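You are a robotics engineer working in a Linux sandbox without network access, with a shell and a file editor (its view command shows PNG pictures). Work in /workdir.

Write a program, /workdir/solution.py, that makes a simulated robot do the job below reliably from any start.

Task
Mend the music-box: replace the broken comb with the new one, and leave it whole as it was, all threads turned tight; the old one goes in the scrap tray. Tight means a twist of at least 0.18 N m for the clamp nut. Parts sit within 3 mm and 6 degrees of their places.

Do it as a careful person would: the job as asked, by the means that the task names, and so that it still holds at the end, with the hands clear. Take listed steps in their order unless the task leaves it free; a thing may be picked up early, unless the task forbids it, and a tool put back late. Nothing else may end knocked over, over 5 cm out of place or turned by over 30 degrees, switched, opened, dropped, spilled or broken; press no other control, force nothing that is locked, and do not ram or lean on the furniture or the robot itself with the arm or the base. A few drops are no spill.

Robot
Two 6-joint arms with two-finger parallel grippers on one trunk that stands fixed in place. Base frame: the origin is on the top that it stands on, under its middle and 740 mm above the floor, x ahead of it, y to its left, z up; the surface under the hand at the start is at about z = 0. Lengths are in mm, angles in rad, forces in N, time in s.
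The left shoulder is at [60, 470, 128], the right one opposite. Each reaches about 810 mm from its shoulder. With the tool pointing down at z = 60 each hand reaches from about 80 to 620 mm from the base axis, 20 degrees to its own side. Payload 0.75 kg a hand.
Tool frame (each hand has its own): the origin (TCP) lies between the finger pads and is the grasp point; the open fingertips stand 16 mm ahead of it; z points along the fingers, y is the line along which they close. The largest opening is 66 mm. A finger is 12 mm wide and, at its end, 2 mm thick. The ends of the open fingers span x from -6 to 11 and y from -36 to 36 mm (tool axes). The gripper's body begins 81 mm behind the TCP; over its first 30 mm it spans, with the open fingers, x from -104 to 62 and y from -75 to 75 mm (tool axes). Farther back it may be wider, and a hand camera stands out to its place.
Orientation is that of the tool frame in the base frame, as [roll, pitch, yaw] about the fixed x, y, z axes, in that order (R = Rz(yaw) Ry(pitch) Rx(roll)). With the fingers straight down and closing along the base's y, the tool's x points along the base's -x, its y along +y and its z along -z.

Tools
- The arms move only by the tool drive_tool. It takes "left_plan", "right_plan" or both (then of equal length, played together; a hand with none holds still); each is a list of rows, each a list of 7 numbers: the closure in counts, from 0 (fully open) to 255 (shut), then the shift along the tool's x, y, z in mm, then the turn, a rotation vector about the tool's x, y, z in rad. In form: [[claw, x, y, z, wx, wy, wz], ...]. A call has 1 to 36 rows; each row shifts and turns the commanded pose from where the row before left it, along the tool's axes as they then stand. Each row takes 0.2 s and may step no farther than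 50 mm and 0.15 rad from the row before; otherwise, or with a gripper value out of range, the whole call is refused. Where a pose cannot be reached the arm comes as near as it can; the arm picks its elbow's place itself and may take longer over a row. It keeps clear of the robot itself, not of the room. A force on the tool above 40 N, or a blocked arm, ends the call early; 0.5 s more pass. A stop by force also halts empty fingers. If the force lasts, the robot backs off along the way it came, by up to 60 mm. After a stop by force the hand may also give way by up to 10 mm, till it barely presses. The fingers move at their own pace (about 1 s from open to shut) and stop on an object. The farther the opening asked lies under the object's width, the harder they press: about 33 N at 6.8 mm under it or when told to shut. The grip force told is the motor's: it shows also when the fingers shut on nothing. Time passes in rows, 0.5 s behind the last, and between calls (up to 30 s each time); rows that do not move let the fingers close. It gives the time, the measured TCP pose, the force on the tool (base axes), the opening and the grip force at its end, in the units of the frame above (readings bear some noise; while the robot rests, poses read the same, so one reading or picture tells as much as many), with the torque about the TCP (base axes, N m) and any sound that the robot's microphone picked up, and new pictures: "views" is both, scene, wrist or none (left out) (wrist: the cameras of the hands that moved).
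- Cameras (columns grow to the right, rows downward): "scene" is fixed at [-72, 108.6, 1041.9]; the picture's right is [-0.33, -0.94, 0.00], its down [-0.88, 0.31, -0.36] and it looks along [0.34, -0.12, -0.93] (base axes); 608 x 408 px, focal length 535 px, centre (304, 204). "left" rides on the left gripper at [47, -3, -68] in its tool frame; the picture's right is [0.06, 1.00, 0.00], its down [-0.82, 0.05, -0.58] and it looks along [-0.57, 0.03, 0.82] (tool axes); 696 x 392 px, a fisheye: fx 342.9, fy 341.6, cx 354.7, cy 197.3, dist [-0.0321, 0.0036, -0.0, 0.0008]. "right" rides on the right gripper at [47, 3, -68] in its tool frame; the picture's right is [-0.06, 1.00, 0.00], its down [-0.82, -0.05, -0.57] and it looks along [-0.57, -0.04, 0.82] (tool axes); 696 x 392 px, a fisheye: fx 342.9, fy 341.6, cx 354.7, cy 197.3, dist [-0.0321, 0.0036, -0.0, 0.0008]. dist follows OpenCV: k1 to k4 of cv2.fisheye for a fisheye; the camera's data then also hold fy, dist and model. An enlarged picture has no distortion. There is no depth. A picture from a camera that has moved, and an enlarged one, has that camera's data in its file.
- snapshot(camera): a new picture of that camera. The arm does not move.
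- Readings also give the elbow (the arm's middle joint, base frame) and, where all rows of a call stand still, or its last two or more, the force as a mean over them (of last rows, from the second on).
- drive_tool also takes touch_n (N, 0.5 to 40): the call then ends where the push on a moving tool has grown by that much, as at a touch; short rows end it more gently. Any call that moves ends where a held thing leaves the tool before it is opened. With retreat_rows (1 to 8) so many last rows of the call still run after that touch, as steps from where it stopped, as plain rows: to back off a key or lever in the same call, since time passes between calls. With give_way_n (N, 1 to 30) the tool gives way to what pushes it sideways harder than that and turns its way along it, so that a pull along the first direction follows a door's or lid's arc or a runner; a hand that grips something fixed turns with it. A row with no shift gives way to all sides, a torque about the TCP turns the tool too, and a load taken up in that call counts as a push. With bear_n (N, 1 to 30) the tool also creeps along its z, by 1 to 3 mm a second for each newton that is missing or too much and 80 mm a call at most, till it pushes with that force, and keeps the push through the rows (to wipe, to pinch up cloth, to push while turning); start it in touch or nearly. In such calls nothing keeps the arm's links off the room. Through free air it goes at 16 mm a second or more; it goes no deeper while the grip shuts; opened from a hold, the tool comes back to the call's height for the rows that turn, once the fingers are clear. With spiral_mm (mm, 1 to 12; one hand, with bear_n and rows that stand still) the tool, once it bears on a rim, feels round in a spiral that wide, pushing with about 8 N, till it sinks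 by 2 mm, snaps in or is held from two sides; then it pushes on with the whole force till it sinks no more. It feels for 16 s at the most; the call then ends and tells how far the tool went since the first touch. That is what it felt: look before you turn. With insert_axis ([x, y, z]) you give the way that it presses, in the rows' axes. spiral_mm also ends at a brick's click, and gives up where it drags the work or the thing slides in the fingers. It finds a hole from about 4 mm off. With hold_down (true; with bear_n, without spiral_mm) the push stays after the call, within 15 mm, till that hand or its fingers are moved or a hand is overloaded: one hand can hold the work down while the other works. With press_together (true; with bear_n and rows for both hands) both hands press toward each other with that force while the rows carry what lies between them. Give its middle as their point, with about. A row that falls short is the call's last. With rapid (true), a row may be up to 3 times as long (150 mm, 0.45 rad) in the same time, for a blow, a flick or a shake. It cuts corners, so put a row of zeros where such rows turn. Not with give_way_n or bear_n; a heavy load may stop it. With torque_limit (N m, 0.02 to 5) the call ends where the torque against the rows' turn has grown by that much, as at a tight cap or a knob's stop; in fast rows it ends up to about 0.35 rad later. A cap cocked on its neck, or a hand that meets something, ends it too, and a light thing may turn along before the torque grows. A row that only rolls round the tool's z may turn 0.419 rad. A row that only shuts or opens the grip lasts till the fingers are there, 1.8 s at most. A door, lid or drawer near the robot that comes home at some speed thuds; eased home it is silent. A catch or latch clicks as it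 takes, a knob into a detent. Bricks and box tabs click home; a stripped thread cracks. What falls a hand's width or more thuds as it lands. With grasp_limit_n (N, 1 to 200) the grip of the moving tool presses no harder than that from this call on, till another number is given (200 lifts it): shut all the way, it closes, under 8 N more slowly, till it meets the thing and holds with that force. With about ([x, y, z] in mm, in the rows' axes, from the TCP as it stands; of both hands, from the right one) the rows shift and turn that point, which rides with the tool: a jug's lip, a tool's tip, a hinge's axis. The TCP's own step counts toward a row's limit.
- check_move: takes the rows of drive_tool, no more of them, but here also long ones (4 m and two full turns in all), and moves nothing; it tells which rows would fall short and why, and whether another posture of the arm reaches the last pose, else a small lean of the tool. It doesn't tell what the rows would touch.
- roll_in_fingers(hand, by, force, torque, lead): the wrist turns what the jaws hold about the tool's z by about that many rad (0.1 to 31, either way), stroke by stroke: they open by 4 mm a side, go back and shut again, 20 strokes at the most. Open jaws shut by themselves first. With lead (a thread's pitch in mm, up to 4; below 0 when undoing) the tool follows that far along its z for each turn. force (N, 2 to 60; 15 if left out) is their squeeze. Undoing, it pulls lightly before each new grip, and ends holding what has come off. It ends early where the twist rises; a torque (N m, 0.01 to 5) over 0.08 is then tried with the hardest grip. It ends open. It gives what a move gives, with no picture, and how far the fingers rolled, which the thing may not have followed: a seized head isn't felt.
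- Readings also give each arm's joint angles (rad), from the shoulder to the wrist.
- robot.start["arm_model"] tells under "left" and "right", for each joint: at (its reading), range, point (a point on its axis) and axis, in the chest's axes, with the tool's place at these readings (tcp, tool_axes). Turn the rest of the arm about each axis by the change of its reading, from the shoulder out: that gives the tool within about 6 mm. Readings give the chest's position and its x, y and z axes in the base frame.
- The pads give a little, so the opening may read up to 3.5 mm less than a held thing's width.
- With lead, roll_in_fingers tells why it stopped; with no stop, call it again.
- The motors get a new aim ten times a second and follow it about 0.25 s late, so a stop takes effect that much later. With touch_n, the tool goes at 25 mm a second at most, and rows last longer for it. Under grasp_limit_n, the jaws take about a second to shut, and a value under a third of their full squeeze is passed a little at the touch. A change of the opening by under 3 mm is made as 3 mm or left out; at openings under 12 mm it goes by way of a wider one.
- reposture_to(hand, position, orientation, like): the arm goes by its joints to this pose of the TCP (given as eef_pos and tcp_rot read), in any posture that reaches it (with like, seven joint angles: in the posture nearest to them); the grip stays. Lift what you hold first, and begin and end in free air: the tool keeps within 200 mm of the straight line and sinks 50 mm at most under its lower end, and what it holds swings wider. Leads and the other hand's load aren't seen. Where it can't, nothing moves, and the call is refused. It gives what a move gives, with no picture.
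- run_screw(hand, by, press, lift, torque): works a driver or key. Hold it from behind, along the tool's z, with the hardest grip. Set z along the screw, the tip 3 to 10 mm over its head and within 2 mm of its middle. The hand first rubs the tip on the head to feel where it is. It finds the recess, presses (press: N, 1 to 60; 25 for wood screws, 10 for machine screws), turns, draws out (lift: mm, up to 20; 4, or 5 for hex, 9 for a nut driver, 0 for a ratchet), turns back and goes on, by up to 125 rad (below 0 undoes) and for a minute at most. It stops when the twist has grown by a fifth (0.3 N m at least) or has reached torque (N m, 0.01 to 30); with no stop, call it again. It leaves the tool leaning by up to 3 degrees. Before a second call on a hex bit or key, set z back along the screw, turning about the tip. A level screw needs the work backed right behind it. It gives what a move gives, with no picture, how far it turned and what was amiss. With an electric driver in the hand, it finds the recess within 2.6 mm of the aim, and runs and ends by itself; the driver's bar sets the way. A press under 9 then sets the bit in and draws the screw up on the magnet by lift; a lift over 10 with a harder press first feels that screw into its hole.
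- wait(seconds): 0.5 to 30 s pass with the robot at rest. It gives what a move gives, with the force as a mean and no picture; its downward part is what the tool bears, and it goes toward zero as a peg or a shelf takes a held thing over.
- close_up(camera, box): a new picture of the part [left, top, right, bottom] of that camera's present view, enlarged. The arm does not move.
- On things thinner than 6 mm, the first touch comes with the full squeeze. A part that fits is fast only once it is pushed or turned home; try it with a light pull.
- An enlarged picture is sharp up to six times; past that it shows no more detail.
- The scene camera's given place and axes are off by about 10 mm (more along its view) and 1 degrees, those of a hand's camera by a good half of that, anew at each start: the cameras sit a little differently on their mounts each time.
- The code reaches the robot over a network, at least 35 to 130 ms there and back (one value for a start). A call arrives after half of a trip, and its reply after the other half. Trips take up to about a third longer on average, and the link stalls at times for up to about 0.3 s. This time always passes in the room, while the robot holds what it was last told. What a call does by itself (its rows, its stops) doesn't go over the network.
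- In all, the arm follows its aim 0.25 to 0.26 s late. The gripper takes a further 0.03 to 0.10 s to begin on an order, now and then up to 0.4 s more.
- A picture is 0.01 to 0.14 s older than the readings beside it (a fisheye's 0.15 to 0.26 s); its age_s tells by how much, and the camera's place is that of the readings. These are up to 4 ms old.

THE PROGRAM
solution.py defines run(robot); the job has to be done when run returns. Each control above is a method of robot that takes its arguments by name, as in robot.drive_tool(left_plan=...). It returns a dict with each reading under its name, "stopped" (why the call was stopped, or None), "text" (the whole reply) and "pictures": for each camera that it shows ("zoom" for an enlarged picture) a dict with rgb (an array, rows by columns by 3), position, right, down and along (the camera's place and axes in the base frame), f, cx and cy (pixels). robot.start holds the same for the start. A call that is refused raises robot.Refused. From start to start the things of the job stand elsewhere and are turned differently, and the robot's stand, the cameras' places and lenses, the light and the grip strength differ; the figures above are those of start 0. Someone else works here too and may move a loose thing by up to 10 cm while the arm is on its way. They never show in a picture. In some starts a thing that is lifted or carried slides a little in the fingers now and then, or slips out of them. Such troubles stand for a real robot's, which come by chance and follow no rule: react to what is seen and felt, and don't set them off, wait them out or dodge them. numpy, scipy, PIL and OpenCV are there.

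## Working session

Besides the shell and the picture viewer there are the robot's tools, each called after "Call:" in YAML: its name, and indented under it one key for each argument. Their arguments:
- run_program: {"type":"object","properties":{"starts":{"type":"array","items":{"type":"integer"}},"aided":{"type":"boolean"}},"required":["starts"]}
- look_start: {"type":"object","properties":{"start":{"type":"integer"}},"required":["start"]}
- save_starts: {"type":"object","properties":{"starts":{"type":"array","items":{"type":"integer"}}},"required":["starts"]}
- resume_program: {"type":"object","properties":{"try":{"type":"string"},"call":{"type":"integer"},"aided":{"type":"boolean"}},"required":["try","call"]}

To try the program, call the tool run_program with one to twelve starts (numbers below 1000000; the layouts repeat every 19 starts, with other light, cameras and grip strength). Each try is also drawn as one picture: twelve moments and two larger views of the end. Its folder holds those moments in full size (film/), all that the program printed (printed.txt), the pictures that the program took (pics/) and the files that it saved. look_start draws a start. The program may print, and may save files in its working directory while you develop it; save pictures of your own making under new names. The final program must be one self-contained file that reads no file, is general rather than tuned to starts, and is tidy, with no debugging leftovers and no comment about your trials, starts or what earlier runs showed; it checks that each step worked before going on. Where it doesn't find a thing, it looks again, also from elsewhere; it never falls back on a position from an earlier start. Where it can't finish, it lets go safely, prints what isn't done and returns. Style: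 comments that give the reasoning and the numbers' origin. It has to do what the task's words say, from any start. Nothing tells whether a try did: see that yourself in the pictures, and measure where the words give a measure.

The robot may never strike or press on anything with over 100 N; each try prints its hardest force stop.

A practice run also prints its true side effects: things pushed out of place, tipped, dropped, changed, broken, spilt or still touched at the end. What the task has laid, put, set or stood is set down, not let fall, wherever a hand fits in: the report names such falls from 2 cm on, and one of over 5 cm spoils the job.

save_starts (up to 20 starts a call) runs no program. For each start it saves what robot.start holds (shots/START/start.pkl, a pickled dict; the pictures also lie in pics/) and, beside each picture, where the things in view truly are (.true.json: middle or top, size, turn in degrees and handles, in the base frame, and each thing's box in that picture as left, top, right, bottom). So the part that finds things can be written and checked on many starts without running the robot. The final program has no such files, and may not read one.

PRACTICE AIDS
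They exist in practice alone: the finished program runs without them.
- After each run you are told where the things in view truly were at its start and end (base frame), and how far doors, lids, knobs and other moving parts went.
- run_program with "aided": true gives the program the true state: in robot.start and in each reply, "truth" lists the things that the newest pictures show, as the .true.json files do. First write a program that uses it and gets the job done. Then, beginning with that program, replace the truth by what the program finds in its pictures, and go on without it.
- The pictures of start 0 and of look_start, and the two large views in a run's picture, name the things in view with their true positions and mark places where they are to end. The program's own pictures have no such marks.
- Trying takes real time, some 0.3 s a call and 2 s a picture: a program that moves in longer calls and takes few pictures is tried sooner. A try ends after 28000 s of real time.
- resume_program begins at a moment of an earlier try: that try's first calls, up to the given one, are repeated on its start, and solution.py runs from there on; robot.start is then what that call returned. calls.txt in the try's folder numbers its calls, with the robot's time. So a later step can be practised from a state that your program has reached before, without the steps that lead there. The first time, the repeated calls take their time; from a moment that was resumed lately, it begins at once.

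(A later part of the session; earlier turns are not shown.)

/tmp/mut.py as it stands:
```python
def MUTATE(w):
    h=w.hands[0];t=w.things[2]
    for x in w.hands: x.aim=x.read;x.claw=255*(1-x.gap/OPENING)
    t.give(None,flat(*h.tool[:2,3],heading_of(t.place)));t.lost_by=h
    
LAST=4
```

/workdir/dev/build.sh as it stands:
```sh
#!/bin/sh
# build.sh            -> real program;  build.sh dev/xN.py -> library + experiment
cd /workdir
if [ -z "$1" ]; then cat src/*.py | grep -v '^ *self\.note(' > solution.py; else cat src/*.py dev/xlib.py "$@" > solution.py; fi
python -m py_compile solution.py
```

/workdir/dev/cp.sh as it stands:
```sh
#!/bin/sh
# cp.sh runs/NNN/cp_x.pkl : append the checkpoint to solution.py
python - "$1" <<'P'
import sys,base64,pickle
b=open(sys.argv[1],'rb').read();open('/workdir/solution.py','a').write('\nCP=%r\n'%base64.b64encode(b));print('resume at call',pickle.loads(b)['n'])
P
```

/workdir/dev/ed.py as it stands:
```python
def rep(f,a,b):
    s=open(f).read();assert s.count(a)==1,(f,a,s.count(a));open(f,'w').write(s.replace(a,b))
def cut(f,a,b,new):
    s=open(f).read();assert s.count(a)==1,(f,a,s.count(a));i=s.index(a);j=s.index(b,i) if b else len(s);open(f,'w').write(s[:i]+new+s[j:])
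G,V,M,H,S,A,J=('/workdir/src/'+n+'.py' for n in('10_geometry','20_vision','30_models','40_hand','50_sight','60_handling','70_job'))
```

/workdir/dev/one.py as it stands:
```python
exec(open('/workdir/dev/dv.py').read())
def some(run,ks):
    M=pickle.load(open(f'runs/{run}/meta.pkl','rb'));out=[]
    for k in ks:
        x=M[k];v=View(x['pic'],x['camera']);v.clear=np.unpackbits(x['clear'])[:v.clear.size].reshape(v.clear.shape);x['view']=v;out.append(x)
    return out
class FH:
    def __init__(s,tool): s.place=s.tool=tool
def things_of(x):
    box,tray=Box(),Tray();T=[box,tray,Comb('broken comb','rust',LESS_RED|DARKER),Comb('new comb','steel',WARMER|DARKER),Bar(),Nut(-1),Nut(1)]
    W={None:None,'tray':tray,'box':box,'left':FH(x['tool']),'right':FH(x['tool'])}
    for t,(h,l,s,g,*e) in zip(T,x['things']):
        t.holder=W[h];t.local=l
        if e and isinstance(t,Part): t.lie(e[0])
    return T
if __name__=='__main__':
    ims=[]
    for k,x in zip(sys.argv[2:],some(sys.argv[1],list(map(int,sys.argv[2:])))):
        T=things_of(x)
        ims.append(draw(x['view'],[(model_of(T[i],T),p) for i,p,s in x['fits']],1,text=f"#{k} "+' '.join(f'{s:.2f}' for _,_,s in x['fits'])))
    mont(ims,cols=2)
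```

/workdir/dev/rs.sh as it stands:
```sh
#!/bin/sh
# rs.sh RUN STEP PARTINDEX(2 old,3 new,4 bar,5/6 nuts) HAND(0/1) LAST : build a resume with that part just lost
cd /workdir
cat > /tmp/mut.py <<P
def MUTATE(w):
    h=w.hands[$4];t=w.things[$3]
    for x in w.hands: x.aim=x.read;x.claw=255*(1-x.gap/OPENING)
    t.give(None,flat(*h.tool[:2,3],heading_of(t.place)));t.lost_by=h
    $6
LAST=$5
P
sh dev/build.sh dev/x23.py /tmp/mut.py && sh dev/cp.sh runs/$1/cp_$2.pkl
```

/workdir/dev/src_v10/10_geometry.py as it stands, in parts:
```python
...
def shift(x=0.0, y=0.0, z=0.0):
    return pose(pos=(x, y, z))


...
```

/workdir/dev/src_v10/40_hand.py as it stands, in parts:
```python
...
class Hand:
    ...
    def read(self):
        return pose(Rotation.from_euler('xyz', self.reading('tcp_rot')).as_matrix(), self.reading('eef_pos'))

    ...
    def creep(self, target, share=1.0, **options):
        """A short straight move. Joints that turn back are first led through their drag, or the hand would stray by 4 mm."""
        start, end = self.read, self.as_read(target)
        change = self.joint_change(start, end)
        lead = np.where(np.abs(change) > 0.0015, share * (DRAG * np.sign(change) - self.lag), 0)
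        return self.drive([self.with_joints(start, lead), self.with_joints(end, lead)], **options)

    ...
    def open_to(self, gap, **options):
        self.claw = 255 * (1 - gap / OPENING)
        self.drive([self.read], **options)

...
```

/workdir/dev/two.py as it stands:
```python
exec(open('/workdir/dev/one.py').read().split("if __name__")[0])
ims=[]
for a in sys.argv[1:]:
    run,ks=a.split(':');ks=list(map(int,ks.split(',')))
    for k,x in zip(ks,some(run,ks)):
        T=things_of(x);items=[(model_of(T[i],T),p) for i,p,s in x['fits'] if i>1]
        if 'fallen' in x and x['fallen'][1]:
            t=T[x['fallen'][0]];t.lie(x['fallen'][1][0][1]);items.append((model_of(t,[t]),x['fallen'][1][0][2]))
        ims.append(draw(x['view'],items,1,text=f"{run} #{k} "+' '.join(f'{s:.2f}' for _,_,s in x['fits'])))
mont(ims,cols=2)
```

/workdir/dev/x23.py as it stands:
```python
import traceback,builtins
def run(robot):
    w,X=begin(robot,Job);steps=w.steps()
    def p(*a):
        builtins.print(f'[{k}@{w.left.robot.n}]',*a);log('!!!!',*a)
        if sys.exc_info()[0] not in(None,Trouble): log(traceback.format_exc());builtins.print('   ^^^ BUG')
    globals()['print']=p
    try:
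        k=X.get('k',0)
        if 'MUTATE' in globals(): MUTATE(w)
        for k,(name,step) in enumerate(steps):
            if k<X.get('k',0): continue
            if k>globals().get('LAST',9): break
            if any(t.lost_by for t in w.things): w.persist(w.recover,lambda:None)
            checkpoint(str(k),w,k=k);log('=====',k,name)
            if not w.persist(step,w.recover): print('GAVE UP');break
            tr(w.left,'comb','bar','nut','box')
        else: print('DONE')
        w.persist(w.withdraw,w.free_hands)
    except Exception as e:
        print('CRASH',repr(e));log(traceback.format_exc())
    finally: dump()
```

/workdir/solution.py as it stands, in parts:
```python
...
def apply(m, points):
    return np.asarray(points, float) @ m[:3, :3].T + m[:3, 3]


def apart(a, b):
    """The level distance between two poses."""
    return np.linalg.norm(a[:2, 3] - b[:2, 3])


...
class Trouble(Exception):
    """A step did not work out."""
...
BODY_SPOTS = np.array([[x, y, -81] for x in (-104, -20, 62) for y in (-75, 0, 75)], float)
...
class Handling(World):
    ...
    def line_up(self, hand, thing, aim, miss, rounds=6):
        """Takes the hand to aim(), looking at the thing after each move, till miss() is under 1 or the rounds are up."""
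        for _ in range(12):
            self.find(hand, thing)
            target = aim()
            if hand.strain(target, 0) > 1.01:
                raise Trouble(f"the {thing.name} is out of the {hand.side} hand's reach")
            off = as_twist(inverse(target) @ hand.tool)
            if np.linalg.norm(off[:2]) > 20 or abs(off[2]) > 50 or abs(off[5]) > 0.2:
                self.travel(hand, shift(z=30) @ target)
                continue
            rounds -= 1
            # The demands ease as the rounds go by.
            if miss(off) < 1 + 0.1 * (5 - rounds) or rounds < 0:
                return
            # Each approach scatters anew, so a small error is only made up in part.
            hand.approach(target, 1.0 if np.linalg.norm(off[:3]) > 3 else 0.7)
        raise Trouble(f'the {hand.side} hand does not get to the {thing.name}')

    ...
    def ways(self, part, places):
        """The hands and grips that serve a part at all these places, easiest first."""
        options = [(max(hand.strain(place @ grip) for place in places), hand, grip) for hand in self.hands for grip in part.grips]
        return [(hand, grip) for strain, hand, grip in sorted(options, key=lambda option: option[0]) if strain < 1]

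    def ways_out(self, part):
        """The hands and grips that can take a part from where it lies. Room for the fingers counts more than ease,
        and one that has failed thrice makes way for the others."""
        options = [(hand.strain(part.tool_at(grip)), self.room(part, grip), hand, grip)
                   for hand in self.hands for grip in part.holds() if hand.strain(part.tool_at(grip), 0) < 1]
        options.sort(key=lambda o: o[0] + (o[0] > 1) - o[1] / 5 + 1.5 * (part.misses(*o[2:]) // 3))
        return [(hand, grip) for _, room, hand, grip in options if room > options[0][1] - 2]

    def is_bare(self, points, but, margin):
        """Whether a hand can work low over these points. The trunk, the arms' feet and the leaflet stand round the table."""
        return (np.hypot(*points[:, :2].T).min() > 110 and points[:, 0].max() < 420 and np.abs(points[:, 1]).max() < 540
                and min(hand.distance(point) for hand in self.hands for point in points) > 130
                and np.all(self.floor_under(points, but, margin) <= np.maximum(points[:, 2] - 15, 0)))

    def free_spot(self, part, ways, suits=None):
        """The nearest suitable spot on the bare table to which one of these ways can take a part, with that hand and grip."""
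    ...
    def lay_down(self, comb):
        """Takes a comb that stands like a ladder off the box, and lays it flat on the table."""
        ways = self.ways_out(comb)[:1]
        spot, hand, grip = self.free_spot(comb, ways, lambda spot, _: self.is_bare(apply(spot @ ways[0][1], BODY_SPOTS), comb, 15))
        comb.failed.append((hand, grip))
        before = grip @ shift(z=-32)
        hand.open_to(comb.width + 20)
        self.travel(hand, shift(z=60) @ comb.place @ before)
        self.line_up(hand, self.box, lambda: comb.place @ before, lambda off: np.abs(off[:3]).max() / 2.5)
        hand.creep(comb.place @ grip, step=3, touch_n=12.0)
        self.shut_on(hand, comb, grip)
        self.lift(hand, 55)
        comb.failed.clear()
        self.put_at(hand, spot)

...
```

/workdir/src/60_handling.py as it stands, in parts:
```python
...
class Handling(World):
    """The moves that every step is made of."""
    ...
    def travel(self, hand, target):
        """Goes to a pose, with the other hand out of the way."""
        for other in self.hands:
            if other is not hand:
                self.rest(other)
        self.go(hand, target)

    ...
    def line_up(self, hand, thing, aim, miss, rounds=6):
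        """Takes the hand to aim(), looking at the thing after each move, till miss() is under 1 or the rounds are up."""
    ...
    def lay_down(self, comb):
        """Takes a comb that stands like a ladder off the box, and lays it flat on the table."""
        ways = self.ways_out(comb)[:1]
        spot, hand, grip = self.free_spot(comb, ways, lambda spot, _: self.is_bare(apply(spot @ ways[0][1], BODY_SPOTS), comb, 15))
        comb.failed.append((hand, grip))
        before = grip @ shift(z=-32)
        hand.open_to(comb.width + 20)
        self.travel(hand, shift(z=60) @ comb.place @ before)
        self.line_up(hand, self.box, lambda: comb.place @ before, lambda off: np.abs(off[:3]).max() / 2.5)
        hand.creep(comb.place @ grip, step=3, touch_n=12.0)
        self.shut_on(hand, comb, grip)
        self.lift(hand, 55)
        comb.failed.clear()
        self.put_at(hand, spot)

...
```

View /workdir/runs/070_start13/film.png

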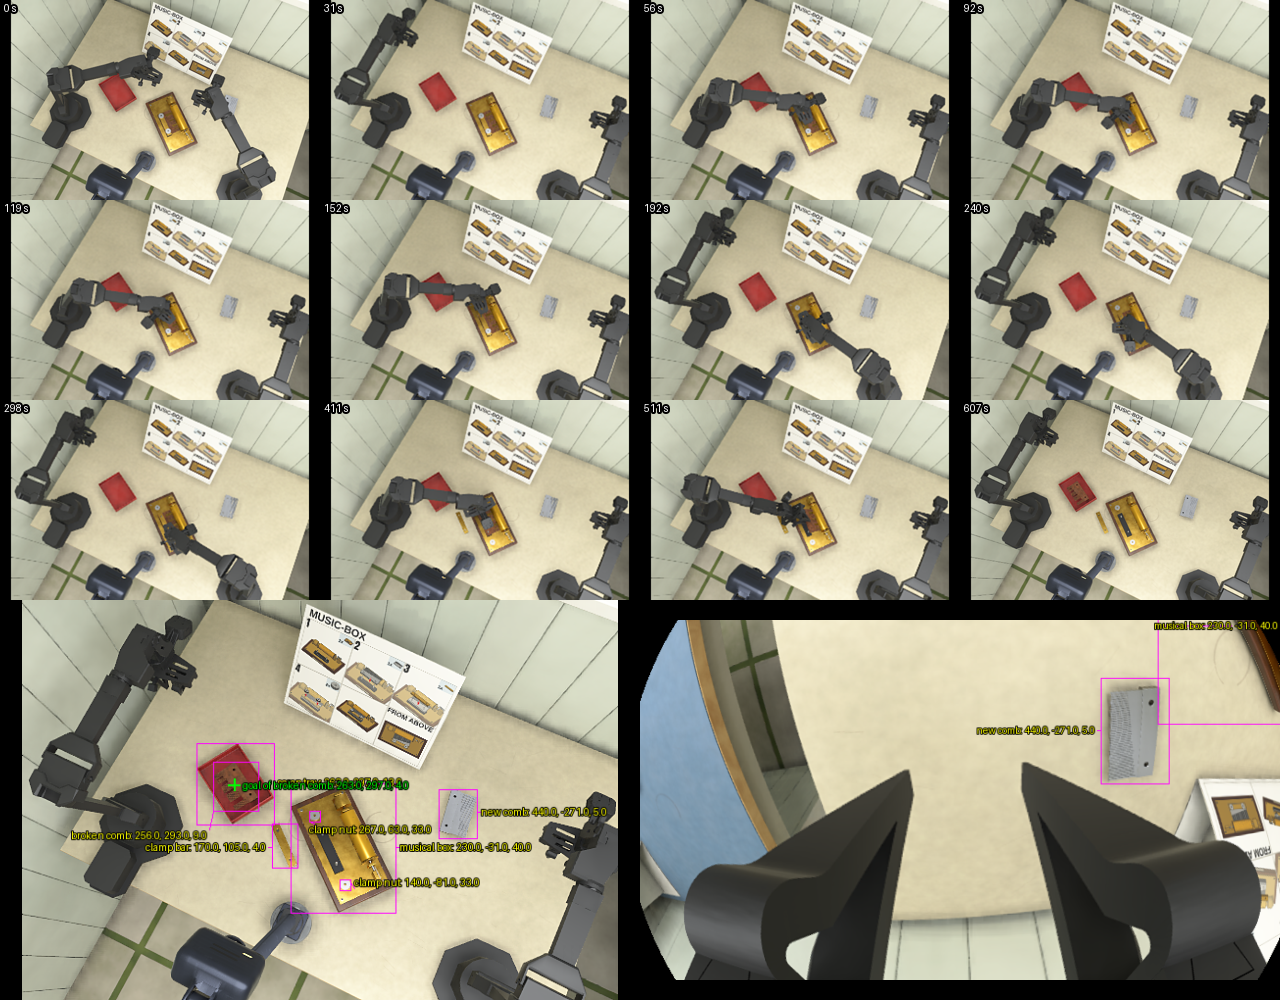

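```bash
cd /workdir && python - <<'E'
exec(open('dev/ed.py').read())
rep(A,"""        before = grip @ shift(z=-32)
        hand.open_to(comb.width + 20)
        self.travel(hand, shift(z=60) @ comb.place @ before)
        self.line_up(hand, self.box, lambda: comb.place @ before, lambda off: np.abs(off[:3]).max() / 2.5)
        hand.creep(comb.place @ grip, step=3, touch_n=12.0)
""","""
        def behind_it(height):
            return shift(z=height) @ comb.place @ grip @ shift(z=-30)
        hand.open_to(comb.width + 22)
        self.travel(hand, behind_it(65))
        self.line_up(hand, self.box, lambda: behind_it(25), lambda off: np.abs(off[:3]).max() / 3)
        hand.creep(behind_it(0), step=3)
        hand.creep(comb.place @ grip, step=3, touch_n=12.0)
""")
E
python dev/two.py 068_start4:218,221 068_start17:128,131,140,304; awk '/===== 6/{p=1} p' runs/068_start4/log.txt | grep -v truth | cut -c1-170 | sed -n '1,60p' | tail -42
```

```text
  holes clamp bar [-0.65  2.81 18.97 -0.74  2.43 22.94] F [2.2 5.  6. ] T [-0.53  0.14  0.11] z 91.4
  #198 t=1085 held r clamp bar 0.30 n=40 [ 2.7 -0.2  1.  -0.3 -2.2  2.1] gap 21.4
  #198 t=1085 see r music-box 0.55 n=43 d [-0.4 -0.   0.7 -0.   0.4  0.2] tcp [ 26.6 -37.8  92. ] sp [0.12 0.36 0.82]
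  holes clamp bar [-0.79 -2.31 23.38 -0.79 -1.91 22.75] F [0.5 1.4 9.5] T [-0.28  0.26  0.04] z 92.0
  #199 t=1089 held r clamp bar 0.32 n=43 [ 2.9 -0.1  0.6 -0.6 -3.8  1.5] gap 21.4
  #199 t=1089 see r music-box 0.55 n=45 d [ 0.   0.2  0.   0.2  0.  -0.3] tcp [ 27.3 -37.2  91.9] sp [0.13 0.36 0.71]
  holes clamp bar [-0.05 -1.03 22.83 -0.05 -1.35 22.66] F [ 1.9  3.1 10.5] T [-0.39  0.33  0.05] z 91.9
  #200 t=1094 held r clamp bar 0.41 n=52 [ 2.5 -0.3  1.3 -0.5 -4.4  1.3] gap 21.4
  #200 t=1094 see r music-box 0.54 n=43 d [ 0.1 -0.2 -0.   0.   0.  -0. ] tcp [ 26.9 -35.5  91.2] sp [0.14 0.42 0.74]
  holes clamp bar [-1.09 -0.98 20.35 -1.15  0.64 22.85] F [ 2.1  0.8 11.3] T [-0.32  0.29  0.02] z 91.2
  #201 t=1098 held r clamp bar 0.29 n=40 [ 3.1  0.2  0.4  0.  -4.6  0.8] gap 21.4
  #201 t=1098 see r music-box 0.42 n=39 d [-0.5 -0.3 -0.6 -0.  -0.6  0.3] tcp [ 26.8 -34.7  90.3] sp [0.12 0.3  0.71]
  holes clamp bar [-1.36  0.28 20.26 -1.38  1.19 21.78] F [ 1.9  2.1 12.5] T [-0.33  0.21  0.11] z 90.3
!!!! FORCED DROP clamp bar [-1.  1. 21.]
   [793 drive_tool] stopped in row 6 (right hand): TOUCH; CP now lies on the row's line, as far along as the tool got
   [794 drive_tool] stopped in row 7 (right hand): TOUCH; CP now lies on the row's line, as far along as the tool got
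   [795 drive_tool] stopped in row 7 (right hand): TOUCH; CP now lies on the row's line, as far along as the tool got
  #202 t=1108 held r clamp bar 0.45 n=58 [ 3.8 -0.  -1.4  1.  -6.7  0. ] gap 22.3
  #202 t=1108 see r music-box 0.51 n=46 d [ 0.2  0.   0.4  0.1  0.5 -0.1] tcp [ 26.5 -34.8  88.7] sp [0.12 0.31 0.7 ]
  holes clamp bar [-2.34  2.3  14.08 -2.45  0.35 17.87] F [ 0.2 -1.1 -3.4] T [ 0.48 -0.14 -0.11] z 88.7
   [798 drive_tool] the right tool went since the first touch: [0.5, 2.3, -2.3]
  #203 t=1128 held r clamp bar 0.58 n=72 [  1.3   1.2   1.8   9.7 -10.   -1. ] gap 22.5
  #203 t=1128 see r music-box 0.51 n=45 d [ 0.3 -0.   0.1 -0.1  0.1  0.1] tcp [ 23.5 -34.8  86. ] sp [0.13 0.3  0.75]
  holes clamp bar [-1.9  -0.13 11.3  -2.3  -0.85 19.45] F [ 0.4 11.2  7.4] T [-0.47  0.18 -0.07] z 86.0
  #204 t=1131 held r clamp bar 0.58 n=73 [  1.7   1.3   1.9  10.5 -10.8  -1.1] gap 22.3
  #204 t=1131 see r music-box 0.51 n=45 d [ 0.1 -0.2 -0.   0.  -0.  -0.2] tcp [ 24.5 -34.4  88.2] sp [0.13 0.38 0.73]
  holes clamp bar [-0.92  0.1  12.14 -1.5  -0.54 21.94] F [ -0.9   6.7 -10. ] T [ 0.32 -0.03 -0.2 ] z 88.2
  #205 t=1136 held r clamp bar 0.79 n=100 [  4.6   5.5   2.2  24.6 -11.5  -2.6] gap 22.3
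  #205 t=1136 see r music-box 0.48 n=58 d [-3.5  0.1 -0.   0.3  0.   0.6] tcp [ 29.2 -24.1  99.2] sp [0.18 0.38 1.16]
  #206 t=1139 held r clamp bar 0.77 n=98 [  4.6   5.7   2.2  25.1 -11.5  -2.5] gap 22.3
  #206 t=1139 see r music-box 0.59 n=52 d [-2.6 -0.3 -3.1  0.4  0.1  0.3] tcp [ 28.4 -43.  105.6] sp [0.58 0.75 0.71]
  holes clamp bar [-1.98 -1.85 36.43 -2.   -1.39 37.99] F [ 1.8  6.2 -6.8] T [0.25 0.1  0.02] z 105.6
  #207 t=1144 held r clamp bar 0.71 n=92 [  4.6   5.6   2.4  25.3 -11.6  -2.6] gap 22.3
  #207 t=1144 see r music-box 0.50 n=48 d [-1.2  0.   0.1 -0.   0.1  0.1] tcp [ 28.6 -40.9  98.4] sp [0.37 0.58 0.55]
  holes clamp bar [-2.39  0.25 32.51 -2.42  0.84 30.53] F [1.3 4.4 1.7] T [-0.33  0.03 -0.1 ] z 98.4
  #208 t=1148 held r clamp bar 0.75 n=95 [  4.7   5.7   2.1  24.9 -11.6  -2.5] gap 22.3
  #208 t=1148 see r music-box 0.39 n=38 d [-0.5 -0.4 -0.7  0.  -0.   0.2] tcp [ 28.6 -42.6  90.3] sp [0.32 0.47 0.51]
  #209 t=1152 held r clamp bar 0.69 n=89 [  4.9   5.7   1.9  24.5 -11.5  -2.5] gap 22.3
  #209 t=1152 see r music-box 0.69 n=114 d [10.5 -0.   6.9 -0.8 -0.9 -0.8] tcp [137.1   1.6 195.3] sp [0.61 1.53 0.36]
  #210 t=1156 held r clamp bar 0.75 n=96 [  4.7   5.7   2.2  25.2 -11.6  -2.5] gap 22.3
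  #210 t=1156 see r music-box 0.65 n=82 d [-8.9  6.  -1.4 -3.   0.7  0.4] tcp [ 23.9 -33.5 124.3] sp [1.25 0.55 1.09]
  #211 t=1159 held r clamp bar 0.73 n=94 [  4.5   5.5   2.5  25.4 -11.8  -2.7] gap 22.3
```

View /tmp/m0.png

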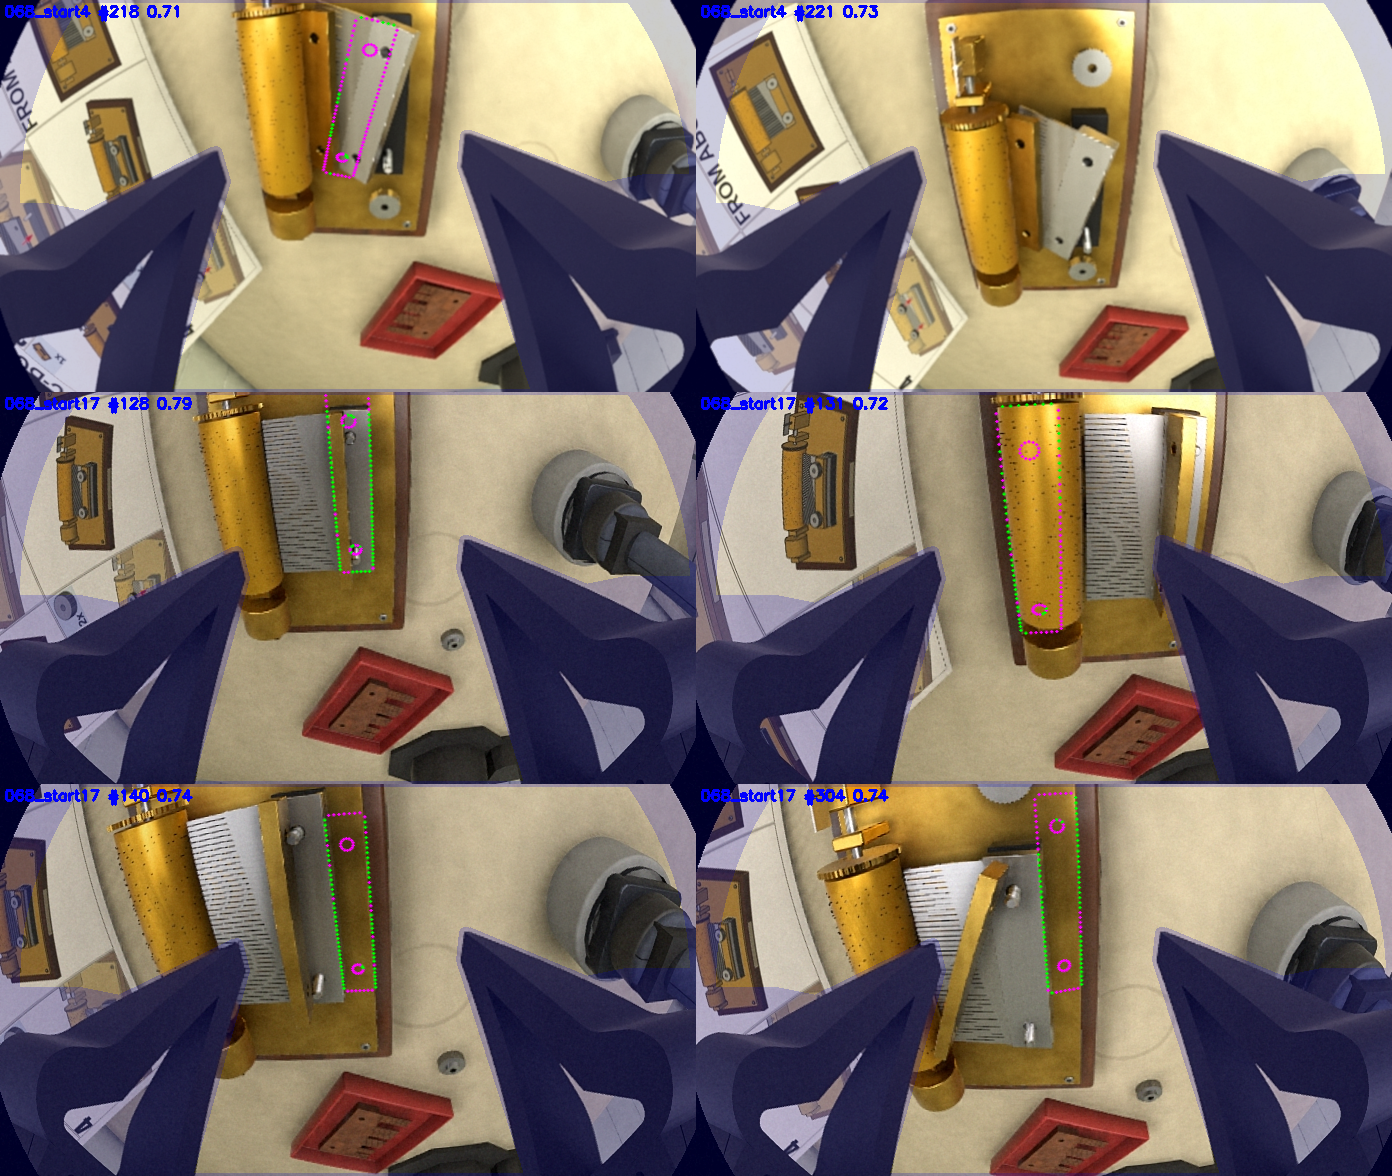

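```bash
cd /workdir && sh dev/rs.sh 068_start4 5 3 1 5
```

```text
resume at call 342
```

Call:
resume_program:
  try: "068_start4"
  call: 381
  aided: true

```text
start 4: the program ran to its end; ended at 685 s after 103 calls; force stops 0; side effects: none; picture: runs/071_start4/film.png
truly, at the start (base frame, mm): musical box middle [291.0, -99.0, 40.0], turned -101.0 degrees; new comb middle [295.0, -357.0, 5.0], turned -132.0 degrees; clamp bar middle [256.0, -92.0, 56.0], turned -101.0 degrees; clamp nut middle [264.0, -51.0, 67.0], turned -101.0 degrees; clamp nut middle [248.0, -133.0, 67.0], turned -101.0 degrees; broken comb middle [277.0, -96.0, 47.0], turned -101.0 degrees; scrap tray inside top [253.0, 237.0, 4.0], turned -122.0 degrees; leaflet middle [547.0, -94.0, 133.0], turned -88.0 degrees; scrap tray middle [253.0, 237.0, 13.0], turned -122.0 degrees
truly, at the end (base frame, mm): musical box middle [291.0, -99.0, 40.0], turned -101.0 degrees; new comb middle [276.0, -97.0, 47.0], turned -101.0 degrees; clamp bar middle [137.0, -135.0, 4.0], turned -99.0 degrees; clamp nut middle [274.0, 3.0, 33.0], turned -119.0 degrees; clamp nut middle [237.0, -185.0, 33.0], turned -116.0 degrees; broken comb middle [254.0, 225.0, 9.0], turned -121.0 degrees; scrap tray inside top [253.0, 237.0, 4.0], turned -122.0 degrees; scrap tray middle [253.0, 237.0, 13.0], turned -122.0 degrees
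```

```bash
cd /workdir && grep -v truth runs/071_start4/log.txt | cut -c1-150 | head -22; sh dev/build.sh && python dev/lint.py; wc -l solution.py; rm -rf dev/src_v11; cp -r src dev/src_v11
```

```text
  #0 t=538 see r music-box 0.69 n=374 d [-4.1  5.  -0.6  0.2  0.3 -0.8] tcp [ 85.8 -32.3 204. ] sp [0.34 0.5  0.38]
  #0 fallen r new comb | 0.85 p1 [260. -91.  28.] h-98 t3 | 0.85 p1 [260. -91.  28.] h-98 t3 | 0.45 p0 [ 180. -133.    0.] h79 t16
  #1 t=544 see r music-box 0.55 n=197 d [-0.8  0.5  0.6 -0.5 -0.2  0.5] tcp [ 24.9 -26.7 145.9] sp [0.89 0.3  0.44]
  #1 fallen r new comb | 0.86 p1 [260. -91.  29.] h-98 t4 | 0.86 p1 [260. -91.  29.] h-98 t4 | 0.59 p1 [ 258. -106.   29.] h-98 t4
  #2 t=552 see r music-box 0.52 n=89 d [-3.4  0.4  7.2 -0.4  0.7 -0.4] tcp [  5.8 -57.  159.8] sp [0.9  0.62 0.58]
  #3 t=555 see r music-box 0.52 n=85 d [ 0.1 -0.   0.4 -0.1  0.   0.1] tcp [ 10.7 -56.9 154.6] sp [0.74 0.52 0.47]
  #4 t=558 see r music-box 0.53 n=85 d [ 0.2 -0.2  0.1 -0.  -0.  -0.1] tcp [ 10.6 -57.2 152.4] sp [0.64 0.52 0.52]
  #5 t=561 see r music-box 0.53 n=81 d [ 0.1 -0.2 -0.  -0.  -0.   0. ] tcp [ 10.7 -57.5 148.3] sp [0.68 0.51 0.44]
  #6 t=564 see r music-box 0.54 n=83 d [-0.   0.  -0.2  0.  -0.  -0. ] tcp [ 11.4 -56.9 147.4] sp [0.63 0.49 0.44]
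  #7 t=568 see r music-box 0.40 n=57 d [ 1.7 -1.2 -0.  -0.1  0.   0.3] tcp [ 10.9 -56.5 120.6] sp [1.14 0.73 0.87]
   [377 drive_tool] stopped in row 28 (right hand): TOUCH; CP now lies on the row's line, as far along as the tool got
   [378 drive_tool] stopped in row 4 (right hand): TOUCH; CP now lies on the row's line, as far along as the tool got
   [379 drive_tool] stopped in row 4 (right hand): TOUCH; CP now lies on the row's line, as far along as the tool got
  set down new comb [5.16] F [-1.1  1.6 -0.2] T [-0.15  0.12  0.01] z 49.4
  let go new comb [-0.96 -0.05  0.37] F [-2.5  2.1 -1.5] T [-0.06 -0.02 -0.1 ] z 48.9
  let go new comb [ 0.91 -0.14 -0.01] F [-4.1  7.4 -8.2] T [0.09 0.17 0.26] z 48.7
  let go new comb [ 0.5  -1.05 -4.4 ] F [ 1.7  0.4 -7. ] T [0.13 0.25 0.24] z 52.4
  let go new comb [-0.11  0.07 -7.06] F [ 1.5  0.  -6.4] T [0.04 0.05 0.13] z 53.6
  gone new comb [ -7.28 -17.99 -46.68] F [ 1.1  0.9 -7.1] T [0.15 0.15 0.22] z 94.7
  #8 fallen r new comb | 0.85 p0 [  38. -193.    5.] h-98 t2 | 0.59 p0 [  38. -195.    9.] h82 t11
  #9 fallen r new comb | 0.81 p0 [  40. -194.    6.] h-99 t2 | 0.52 p0 [  39. -212.    6.] h81 t3 | 0.52 p0 [  41. -193.    6.] h81 t8
CHECKPOINT 5 392
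unused def __len__
unused def __add__
unused def __getitem__
unused arg has_its_colour view
unused arg has_its_colour place
unused arg width_at grip
unused const YELLOWER
2225 lines; over 130: [(1876, 131)]
2224 solution.py
```

```bash
cd /workdir && python - <<'E'
exec(open('dev/ed.py').read())
rep(A,"if np.linalg.norm(off[:2]) > 20 or abs(off[2]) > 50 or abs(off[5]) > 0.2:","if apart(hand.tool, target) > 20 or abs((hand.tool - target)[2, 3]) > 50 or abs(off[5]) > 0.2:")
rep(A,"""        ways = self.ways_out(comb)[:1]
        spot, hand, grip = self.free_spot(comb, ways, lambda spot, _: self.is_bare(apply(spot @ ways[0][1], BODY_SPOTS), comb, 15))
        comb.failed.append((hand, grip))

        def behind_it(height):
            return shift(z=height) @ comb.place @ grip @ shift(z=-30)
""","""        ways = self.ways_out(comb)
        if not ways:
            raise Trouble(f"the {comb.name} is out of the hands' reach")
        hand, grip = ways[0]
        spot = self.free_spot(comb, ways[:1], lambda spot, _: self.is_bare(apply(spot @ grip, BODY_SPOTS), comb, 15))[0]

        def behind_it(height):
            return shift(z=height) @ comb.place @ grip @ shift(z=-30)
        comb.failed.append((hand, grip))
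""")
E
sh dev/build.sh && python dev/lint.py | tail -2; rm -rf dev/src_v11; cp -r src dev/src_v11; grep -c "self.note\|truth" solution.py
```

```text
unused const YELLOWER
2228 lines; over 130: []
1
```

Call:
run_program:
  starts: [142,143,144,145,146,147,148,149,150,151,152,153]

```text
start 142: the program ran to its end; ended at 1492 s after 947 calls; force stops 0; side effects: none; picture: runs/072_start142/film.png
truly, at the start (base frame, mm): musical box middle [278.0, -50.0, 40.0], turned -50.0 degrees; new comb middle [224.0, -317.0, 5.0], turned -101.0 degrees; clamp bar middle [251.0, -73.0, 56.0], turned -50.0 degrees; clamp nut middle [224.0, -41.0, 67.0], turned -50.0 degrees; clamp nut middle [278.0, -106.0, 67.0], turned -50.0 degrees; broken comb middle [267.0, -60.0, 47.0], turned -50.0 degrees; scrap tray inside top [229.0, 266.0, 4.0], turned -80.0 degrees; leaflet middle [621.0, 65.0, 133.0], turned -89.0 degrees; scrap tray middle [229.0, 266.0, 13.0], turned -80.0 degrees
truly, at the end (base frame, mm): musical box middle [276.0, -53.0, 40.0], turned -50.0 degrees; new comb middle [264.0, -62.0, 47.0], turned -50.0 degrees; clamp bar middle [249.0, -75.0, 56.0], turned -50.0 degrees; clamp nut middle [222.0, -44.0, 67.0], turned -83.0 degrees; clamp nut middle [276.0, -108.0, 67.0], turned 114.0 degrees; broken comb middle [238.0, 257.0, 9.0], turned -80.0 degrees; scrap tray inside top [229.0, 266.0, 4.0], turned -80.0 degrees; scrap tray middle [229.0, 266.0, 13.0], turned -80.0 degrees
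Trouble: the right nut has slipped out of the right hand.
Trouble: the jaws shut to 13.6 mm on the right nut.
Trouble: the jaws shut to 13.6 mm on the right nut.
Trouble: the jaws shut to 13.6 mm on the right nut.
Trouble: the right nut is not where it was.
The music-box is mended.

start 143: the program ran to its end; ended at 1112 s after 724 calls; force stops 0; side effects: none; picture: runs/072_start143/film.png
truly, at the start (base frame, mm): musical box middle [287.0, -21.0, 40.0], turned -110.0 degrees; new comb middle [212.0, -338.0, 5.0], turned -74.0 degrees; clamp bar middle [253.0, -9.0, 56.0], turned -110.0 degrees; clamp nut middle [267.0, 31.0, 67.0], turned -110.0 degrees; clamp nut middle [239.0, -48.0, 67.0], turned -110.0 degrees; broken comb middle [273.0, -16.0, 47.0], turned -110.0 degrees; scrap tray inside top [318.0, 316.0, 4.0], turned -97.0 degrees; leaflet middle [565.0, 27.0, 133.0], turned -96.0 degrees; scrap tray middle [318.0, 316.0, 13.0], turned -97.0 degrees
truly, at the end (base frame, mm): musical box middle [287.0, -23.0, 40.0], turned -110.0 degrees; new comb middle [272.0, -18.0, 47.0], turned -109.0 degrees; clamp bar middle [253.0, -11.0, 56.0], turned -110.0 degrees; clamp nut middle [267.0, 29.0, 67.0], turned -12.0 degrees; clamp nut middle [239.0, -50.0, 67.0], turned -138.0 degrees; broken comb middle [327.0, 307.0, 9.0], turned -97.0 degrees; scrap tray inside top [318.0, 316.0, 4.0], turned -97.0 degrees; scrap tray middle [318.0, 316.0, 13.0], turned -97.0 degrees
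The music-box is mended.

start 144: the program ran to its end; ended at 1002 s after 647 calls; force stops 0; side effects: none; picture: runs/072_start144/film.png
truly, at the start (base frame, mm): musical box middle [293.0, 14.0, 40.0], turned -46.0 degrees; new comb middle [232.0, -317.0, 5.0], turned 130.0 degrees; clamp bar middle [267.0, -11.0, 56.0], turned -46.0 degrees; clamp nut middle [238.0, 19.0, 67.0], turned -46.0 degrees; clamp nut middle [296.0, -42.0, 67.0], turned -46.0 degrees; broken comb middle [283.0, 3.0, 47.0], turned -46.0 degrees; scrap tray inside top [243.0, 359.0, 4.0], turned -117.0 degrees; scrap tray middle [243.0, 359.0, 13.0], turned -117.0 degrees; leaflet middle [573.0, 35.0, 133.0], turned -88.0 degrees
truly, at the end (base frame, mm): musical box middle [292.0, 14.0, 40.0], turned -47.0 degrees; new comb middle [282.0, 5.0, 47.0], turned -47.0 degrees; clamp bar middle [266.0, -11.0, 56.0], turned -47.0 degrees; clamp nut middle [237.0, 19.0, 67.0], turned 100.0 degrees; clamp nut middle [295.0, -42.0, 67.0], turned -5.0 degrees; broken comb middle [242.0, 365.0, 9.0], turned 63.0 degrees; scrap tray inside top [245.0, 357.0, 4.0], turned -116.0 degrees; scrap tray middle [245.0, 357.0, 13.0], turned -116.0 degrees
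The music-box is mended.

start 145: the program ran to its end; ended at 942 s after 600 calls; force stops 0; side effects: none; picture: runs/072_start145/film.png
truly, at the start (base frame, mm): musical box middle [213.0, -53.0, 40.0], turned -124.0 degrees; new comb middle [338.0, -339.0, 5.0], turned -47.0 degrees; clamp bar middle [183.0, -33.0, 56.0], turned -124.0 degrees; clamp nut middle [206.0, 2.0, 67.0], turned -124.0 degrees; clamp nut middle [159.0, -68.0, 67.0], turned -124.0 degrees; broken comb middle [200.0, -45.0, 47.0], turned -124.0 degrees; scrap tray inside top [354.0, 283.0, 4.0], turned -86.0 degrees; leaflet middle [616.0, 15.0, 133.0], turned -97.0 degrees; scrap tray middle [354.0, 283.0, 13.0], turned -86.0 degrees
truly, at the end (base frame, mm): musical box middle [212.0, -54.0, 40.0], turned -124.0 degrees; new comb middle [201.0, -46.0, 47.0], turned -124.0 degrees; clamp bar middle [182.0, -34.0, 56.0], turned -124.0 degrees; clamp nut middle [206.0, 1.0, 67.0], turned -36.0 degrees; clamp nut middle [159.0, -69.0, 67.0], turned 88.0 degrees; broken comb middle [346.0, 292.0, 9.0], turned 94.0 degrees; scrap tray inside top [354.0, 283.0, 4.0], turned -86.0 degrees; scrap tray middle [354.0, 283.0, 13.0], turned -86.0 degrees
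The music-box is mended.

start 146: the program ran to its end; ended at 974 s after 629 calls; force stops 0; side effects: none; picture: runs/072_start146/film.png
truly, at the start (base frame, mm): musical box middle [230.0, -32.0, 40.0], turned -131.0 degrees; new comb middle [440.0, -271.0, 5.0], turned -174.0 degrees; clamp bar middle [203.0, -8.0, 56.0], turned -131.0 degrees; clamp nut middle [230.0, 24.0, 67.0], turned -131.0 degrees; clamp nut middle [175.0, -40.0, 67.0], turned -131.0 degrees; broken comb middle [219.0, -22.0, 47.0], turned -131.0 degrees; scrap tray inside top [263.0, 297.0, 4.0], turned -121.0 degrees; scrap tray middle [263.0, 297.0, 13.0], turned -121.0 degrees; leaflet middle [618.0, 72.0, 133.0], turned -93.0 degrees
truly, at the end (base frame, mm): musical box middle [230.0, -32.0, 40.0], turned -130.0 degrees; new comb middle [218.0, -22.0, 47.0], turned -130.0 degrees; clamp bar middle [202.0, -8.0, 56.0], turned -130.0 degrees; clamp nut middle [229.0, 23.0, 67.0], turned -112.0 degrees; clamp nut middle [175.0, -41.0, 67.0], turned 168.0 degrees; broken comb middle [265.0, 288.0, 9.0], turned -121.0 degrees; scrap tray inside top [263.0, 297.0, 4.0], turned -121.0 degrees; scrap tray middle [263.0, 297.0, 13.0], turned -121.0 degrees
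Trouble: the broken comb is not square in the fingers.
The music-box is mended.

start 147: the program ran to its end; ended at 884 s after 588 calls; force stops 0; side effects: none; picture: runs/072_start147/film.png
truly, at the start (base frame, mm): musical box middle [215.0, -108.0, 40.0], turned -67.0 degrees; new comb middle [298.0, -423.0, 5.0], turned 10.0 degrees; clamp bar middle [182.0, -122.0, 56.0], turned -67.0 degrees; clamp nut middle [166.0, -83.0, 67.0], turned -67.0 degrees; clamp nut middle [198.0, -161.0, 67.0], turned -67.0 degrees; broken comb middle [202.0, -114.0, 47.0], turned -67.0 degrees; scrap tray inside top [222.0, 241.0, 4.0], turned -83.0 degrees; scrap tray middle [222.0, 241.0, 13.0], turned -83.0 degrees; leaflet middle [522.0, -82.0, 133.0], turned -88.0 degrees
truly, at the end (base frame, mm): musical box middle [212.0, -112.0, 40.0], turned -66.0 degrees; new comb middle [199.0, -118.0, 47.0], turned -66.0 degrees; clamp bar middle [180.0, -127.0, 56.0], turned -66.0 degrees; clamp nut middle [162.0, -89.0, 67.0], turned -86.0 degrees; clamp nut middle [196.0, -165.0, 67.0], turned -52.0 degrees; broken comb middle [234.0, 230.0, 9.0], turned -82.0 degrees; scrap tray inside top [222.0, 241.0, 4.0], turned -83.0 degrees; scrap tray middle [222.0, 241.0, 13.0], turned -83.0 degrees; leaflet middle [522.0, -82.0, 133.0], turned -88.0 degrees
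Trouble: the jaws shut to 25.5 mm on the broken comb.
The music-box is mended.

start 148: the program ran to its end; ended at 1082 s after 712 calls; force stops 0; side effects: none; picture: runs/072_start148/film.png
truly, at the start (base frame, mm): musical box middle [225.0, -82.0, 40.0], turned -131.0 degrees; new comb middle [259.0, -342.0, 5.0], turned 16.0 degrees; clamp bar middle [198.0, -58.0, 56.0], turned -131.0 degrees; clamp nut middle [225.0, -26.0, 67.0], turned -131.0 degrees; clamp nut middle [170.0, -90.0, 67.0], turned -131.0 degrees; broken comb middle [214.0, -72.0, 47.0], turned -131.0 degrees; scrap tray inside top [374.0, 297.0, 4.0], turned -77.0 degrees; leaflet middle [570.0, -115.0, 133.0], turned -87.0 degrees; scrap tray middle [374.0, 297.0, 13.0], turned -77.0 degrees
truly, at the end (base frame, mm): musical box middle [224.0, -84.0, 40.0], turned -130.0 degrees; new comb middle [212.0, -75.0, 47.0], turned -130.0 degrees; clamp bar middle [196.0, -60.0, 56.0], turned -130.0 degrees; clamp nut middle [223.0, -28.0, 67.0], turned 121.0 degrees; clamp nut middle [169.0, -93.0, 67.0], turned 174.0 degrees; broken comb middle [385.0, 289.0, 9.0], turned -79.0 degrees; scrap tray inside top [374.0, 297.0, 4.0], turned -78.0 degrees; scrap tray middle [374.0, 297.0, 13.0], turned -78.0 degrees; leaflet middle [570.0, -115.0, 133.0], turned -87.0 degrees
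The music-box is mended.

start 149: the program ran to its end; ended at 1381 s after 951 calls; force stops 0; side effects: none; picture: runs/072_start149/film.png
truly, at the start (base frame, mm): musical box middle [210.0, 0.0, 40.0], turned -58.0 degrees; new comb middle [299.0, -281.0, 5.0], turned 23.0 degrees; clamp bar middle [180.0, -19.0, 56.0], turned -58.0 degrees; clamp nut middle [158.0, 17.0, 67.0], turned -58.0 degrees; clamp nut middle [202.0, -55.0, 67.0], turned -58.0 degrees; broken comb middle [198.0, -8.0, 47.0], turned -58.0 degrees; scrap tray inside top [316.0, 359.0, 4.0], turned -58.0 degrees; leaflet middle [585.0, 105.0, 133.0], turned -85.0 degrees; scrap tray middle [316.0, 359.0, 13.0], turned -58.0 degrees
truly, at the end (base frame, mm): musical box middle [210.0, 1.0, 40.0], turned -58.0 degrees; new comb middle [197.0, -6.0, 47.0], turned -59.0 degrees; clamp bar middle [179.0, -18.0, 56.0], turned -58.0 degrees; clamp nut middle [157.0, 18.0, 67.0], turned 106.0 degrees; clamp nut middle [201.0, -53.0, 67.0], turned -102.0 degrees; broken comb middle [332.0, 351.0, 9.0], turned -59.0 degrees; scrap tray inside top [316.0, 359.0, 4.0], turned -58.0 degrees; scrap tray middle [316.0, 359.0, 13.0], turned -58.0 degrees
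Trouble: the left nut does not catch on its thread.
Trouble: the left nut does not catch on its thread.
The music-box is mended.

start 150: the program ran to its end; ended at 489 s after 278 calls; force stops 0; side effects: none; picture: runs/072_start150/film.png
truly, at the start (base frame, mm): musical box middle [247.0, -10.0, 40.0], turned -89.0 degrees; new comb middle [246.0, -274.0, 5.0], turned 30.0 degrees; clamp bar middle [211.0, -10.0, 56.0], turned -89.0 degrees; clamp nut middle [210.0, 32.0, 67.0], turned -89.0 degrees; clamp nut middle [212.0, -52.0, 67.0], turned -89.0 degrees; broken comb middle [232.0, -10.0, 47.0], turned -89.0 degrees; scrap tray inside top [194.0, 287.0, 4.0], turned -118.0 degrees; leaflet middle [481.0, -49.0, 133.0], turned -91.0 degrees; scrap tray middle [194.0, 287.0, 13.0], turned -118.0 degrees
truly, at the end (base frame, mm): musical box middle [247.0, -10.0, 40.0], turned -89.0 degrees; new comb middle [175.0, -316.0, 5.0], turned 32.0 degrees; clamp bar middle [110.0, -176.0, 4.0], turned -90.0 degrees; clamp nut middle [207.0, 87.0, 33.0], turned 37.0 degrees; clamp nut middle [213.0, -107.0, 33.0], turned -107.0 degrees; broken comb middle [194.0, 299.0, 9.0], turned 61.0 degrees; scrap tray inside top [194.0, 287.0, 4.0], turned -118.0 degrees; scrap tray middle [194.0, 287.0, 13.0], turned -118.0 degrees
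Trouble: the new comb is out of the right hand's reach.
Trouble: there is no room to put the new comb down.
Trouble: there is no room to put the new comb down.
Trouble: there is no room to put the new comb down.
Trouble: there is no room to put the new comb down.
Trouble: there is no room to put the new comb down.
Trouble: there is no room to put the new comb down.
Trouble: there is no room to put the new comb down.
Trouble: there is no room to put the new comb down.
Trouble: there is no room to put the new comb down.
Trouble: there is no room to put the new comb down.
Trouble: there is no room to put the new comb down.
Not done: fit the new comb; put back the clamp bar; tighten the right nut; tighten the left nut.

start 151: the program ran to its end; ended at 1015 s after 663 calls; force stops 0; side effects: none; picture: runs/072_start151/film.png
truly, at the start (base frame, mm): musical box middle [349.0, -46.0, 40.0], turned -73.0 degrees; new comb middle [365.0, -396.0, 5.0], turned -161.0 degrees; clamp bar middle [314.0, -56.0, 56.0], turned -73.0 degrees; clamp nut middle [302.0, -16.0, 67.0], turned -73.0 degrees; clamp nut middle [326.0, -96.0, 67.0], turned -73.0 degrees; broken comb middle [334.0, -50.0, 47.0], turned -73.0 degrees; scrap tray inside top [281.0, 301.0, 4.0], turned -109.0 degrees; leaflet middle [635.0, -146.0, 133.0], turned -92.0 degrees; scrap tray middle [281.0, 301.0, 13.0], turned -109.0 degrees
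truly, at the end (base frame, mm): musical box middle [343.0, -43.0, 40.0], turned -73.0 degrees; new comb middle [329.0, -49.0, 47.0], turned -73.0 degrees; clamp bar middle [308.0, -55.0, 56.0], turned -73.0 degrees; clamp nut middle [296.0, -14.0, 67.0], turned 54.0 degrees; clamp nut middle [321.0, -94.0, 67.0], turned -120.0 degrees; broken comb middle [280.0, 314.0, 9.0], turned 69.0 degrees; scrap tray inside top [281.0, 301.0, 4.0], turned -109.0 degrees; scrap tray middle [281.0, 301.0, 13.0], turned -109.0 degrees
Trouble: the broken comb is not square in the fingers.
Trouble: the left nut has slipped out of the left hand.
The music-box is mended.

start 152: the program ran to its end; ended at 985 s after 645 calls; force stops 0; side effects: none; picture: runs/072_start152/film.png
truly, at the start (base frame, mm): musical box middle [203.0, -20.0, 40.0], turned -65.0 degrees; new comb middle [418.0, -257.0, 5.0], turned -79.0 degrees; clamp bar middle [170.0, -35.0, 56.0], turned -65.0 degrees; clamp nut middle [153.0, 3.0, 67.0], turned -65.0 degrees; clamp nut middle [188.0, -73.0, 67.0], turned -65.0 degrees; broken comb middle [190.0, -26.0, 47.0], turned -65.0 degrees; scrap tray inside top [280.0, 302.0, 4.0], turned -104.0 degrees; scrap tray middle [280.0, 302.0, 13.0], turned -104.0 degrees; leaflet middle [610.0, 67.0, 133.0], turned -81.0 degrees
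truly, at the end (base frame, mm): musical box middle [203.0, -18.0, 40.0], turned -66.0 degrees; new comb middle [189.0, -25.0, 47.0], turned -66.0 degrees; clamp bar middle [170.0, -32.0, 56.0], turned -65.0 degrees; clamp nut middle [152.0, 6.0, 67.0], turned 56.0 degrees; clamp nut middle [187.0, -71.0, 67.0], turned -140.0 degrees; broken comb middle [285.0, 294.0, 9.0], turned -104.0 degrees; scrap tray inside top [280.0, 302.0, 4.0], turned -104.0 degrees; scrap tray middle [280.0, 302.0, 13.0], turned -104.0 degrees
The music-box is mended.

start 153: the program ran to its end; ended at 949 s after 624 calls; force stops 0; side effects: none; picture: runs/072_start153/film.png
truly, at the start (base frame, mm): musical box middle [298.0, 88.0, 40.0], turned -119.0 degrees; new comb middle [210.0, -271.0, 5.0], turned -101.0 degrees; clamp bar middle [267.0, 105.0, 56.0], turned -119.0 degrees; clamp nut middle [287.0, 142.0, 67.0], turned -119.0 degrees; clamp nut middle [246.0, 69.0, 67.0], turned -119.0 degrees; broken comb middle [285.0, 95.0, 47.0], turned -119.0 degrees; scrap tray inside top [307.0, 392.0, 4.0], turned -76.0 degrees; scrap tray middle [307.0, 392.0, 13.0], turned -76.0 degrees; leaflet middle [583.0, 95.0, 133.0], turned -93.0 degrees
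truly, at the end (base frame, mm): musical box middle [297.0, 89.0, 40.0], turned -120.0 degrees; new comb middle [284.0, 98.0, 47.0], turned -120.0 degrees; clamp bar middle [265.0, 108.0, 56.0], turned -120.0 degrees; clamp nut middle [286.0, 144.0, 67.0], turned -101.0 degrees; clamp nut middle [245.0, 71.0, 67.0], turned -70.0 degrees; broken comb middle [301.0, 401.0, 9.0], turned 103.0 degrees; scrap tray inside top [307.0, 392.0, 4.0], turned -76.0 degrees; scrap tray middle [307.0, 392.0, 13.0], turned -76.0 degrees
The music-box is mended.
```

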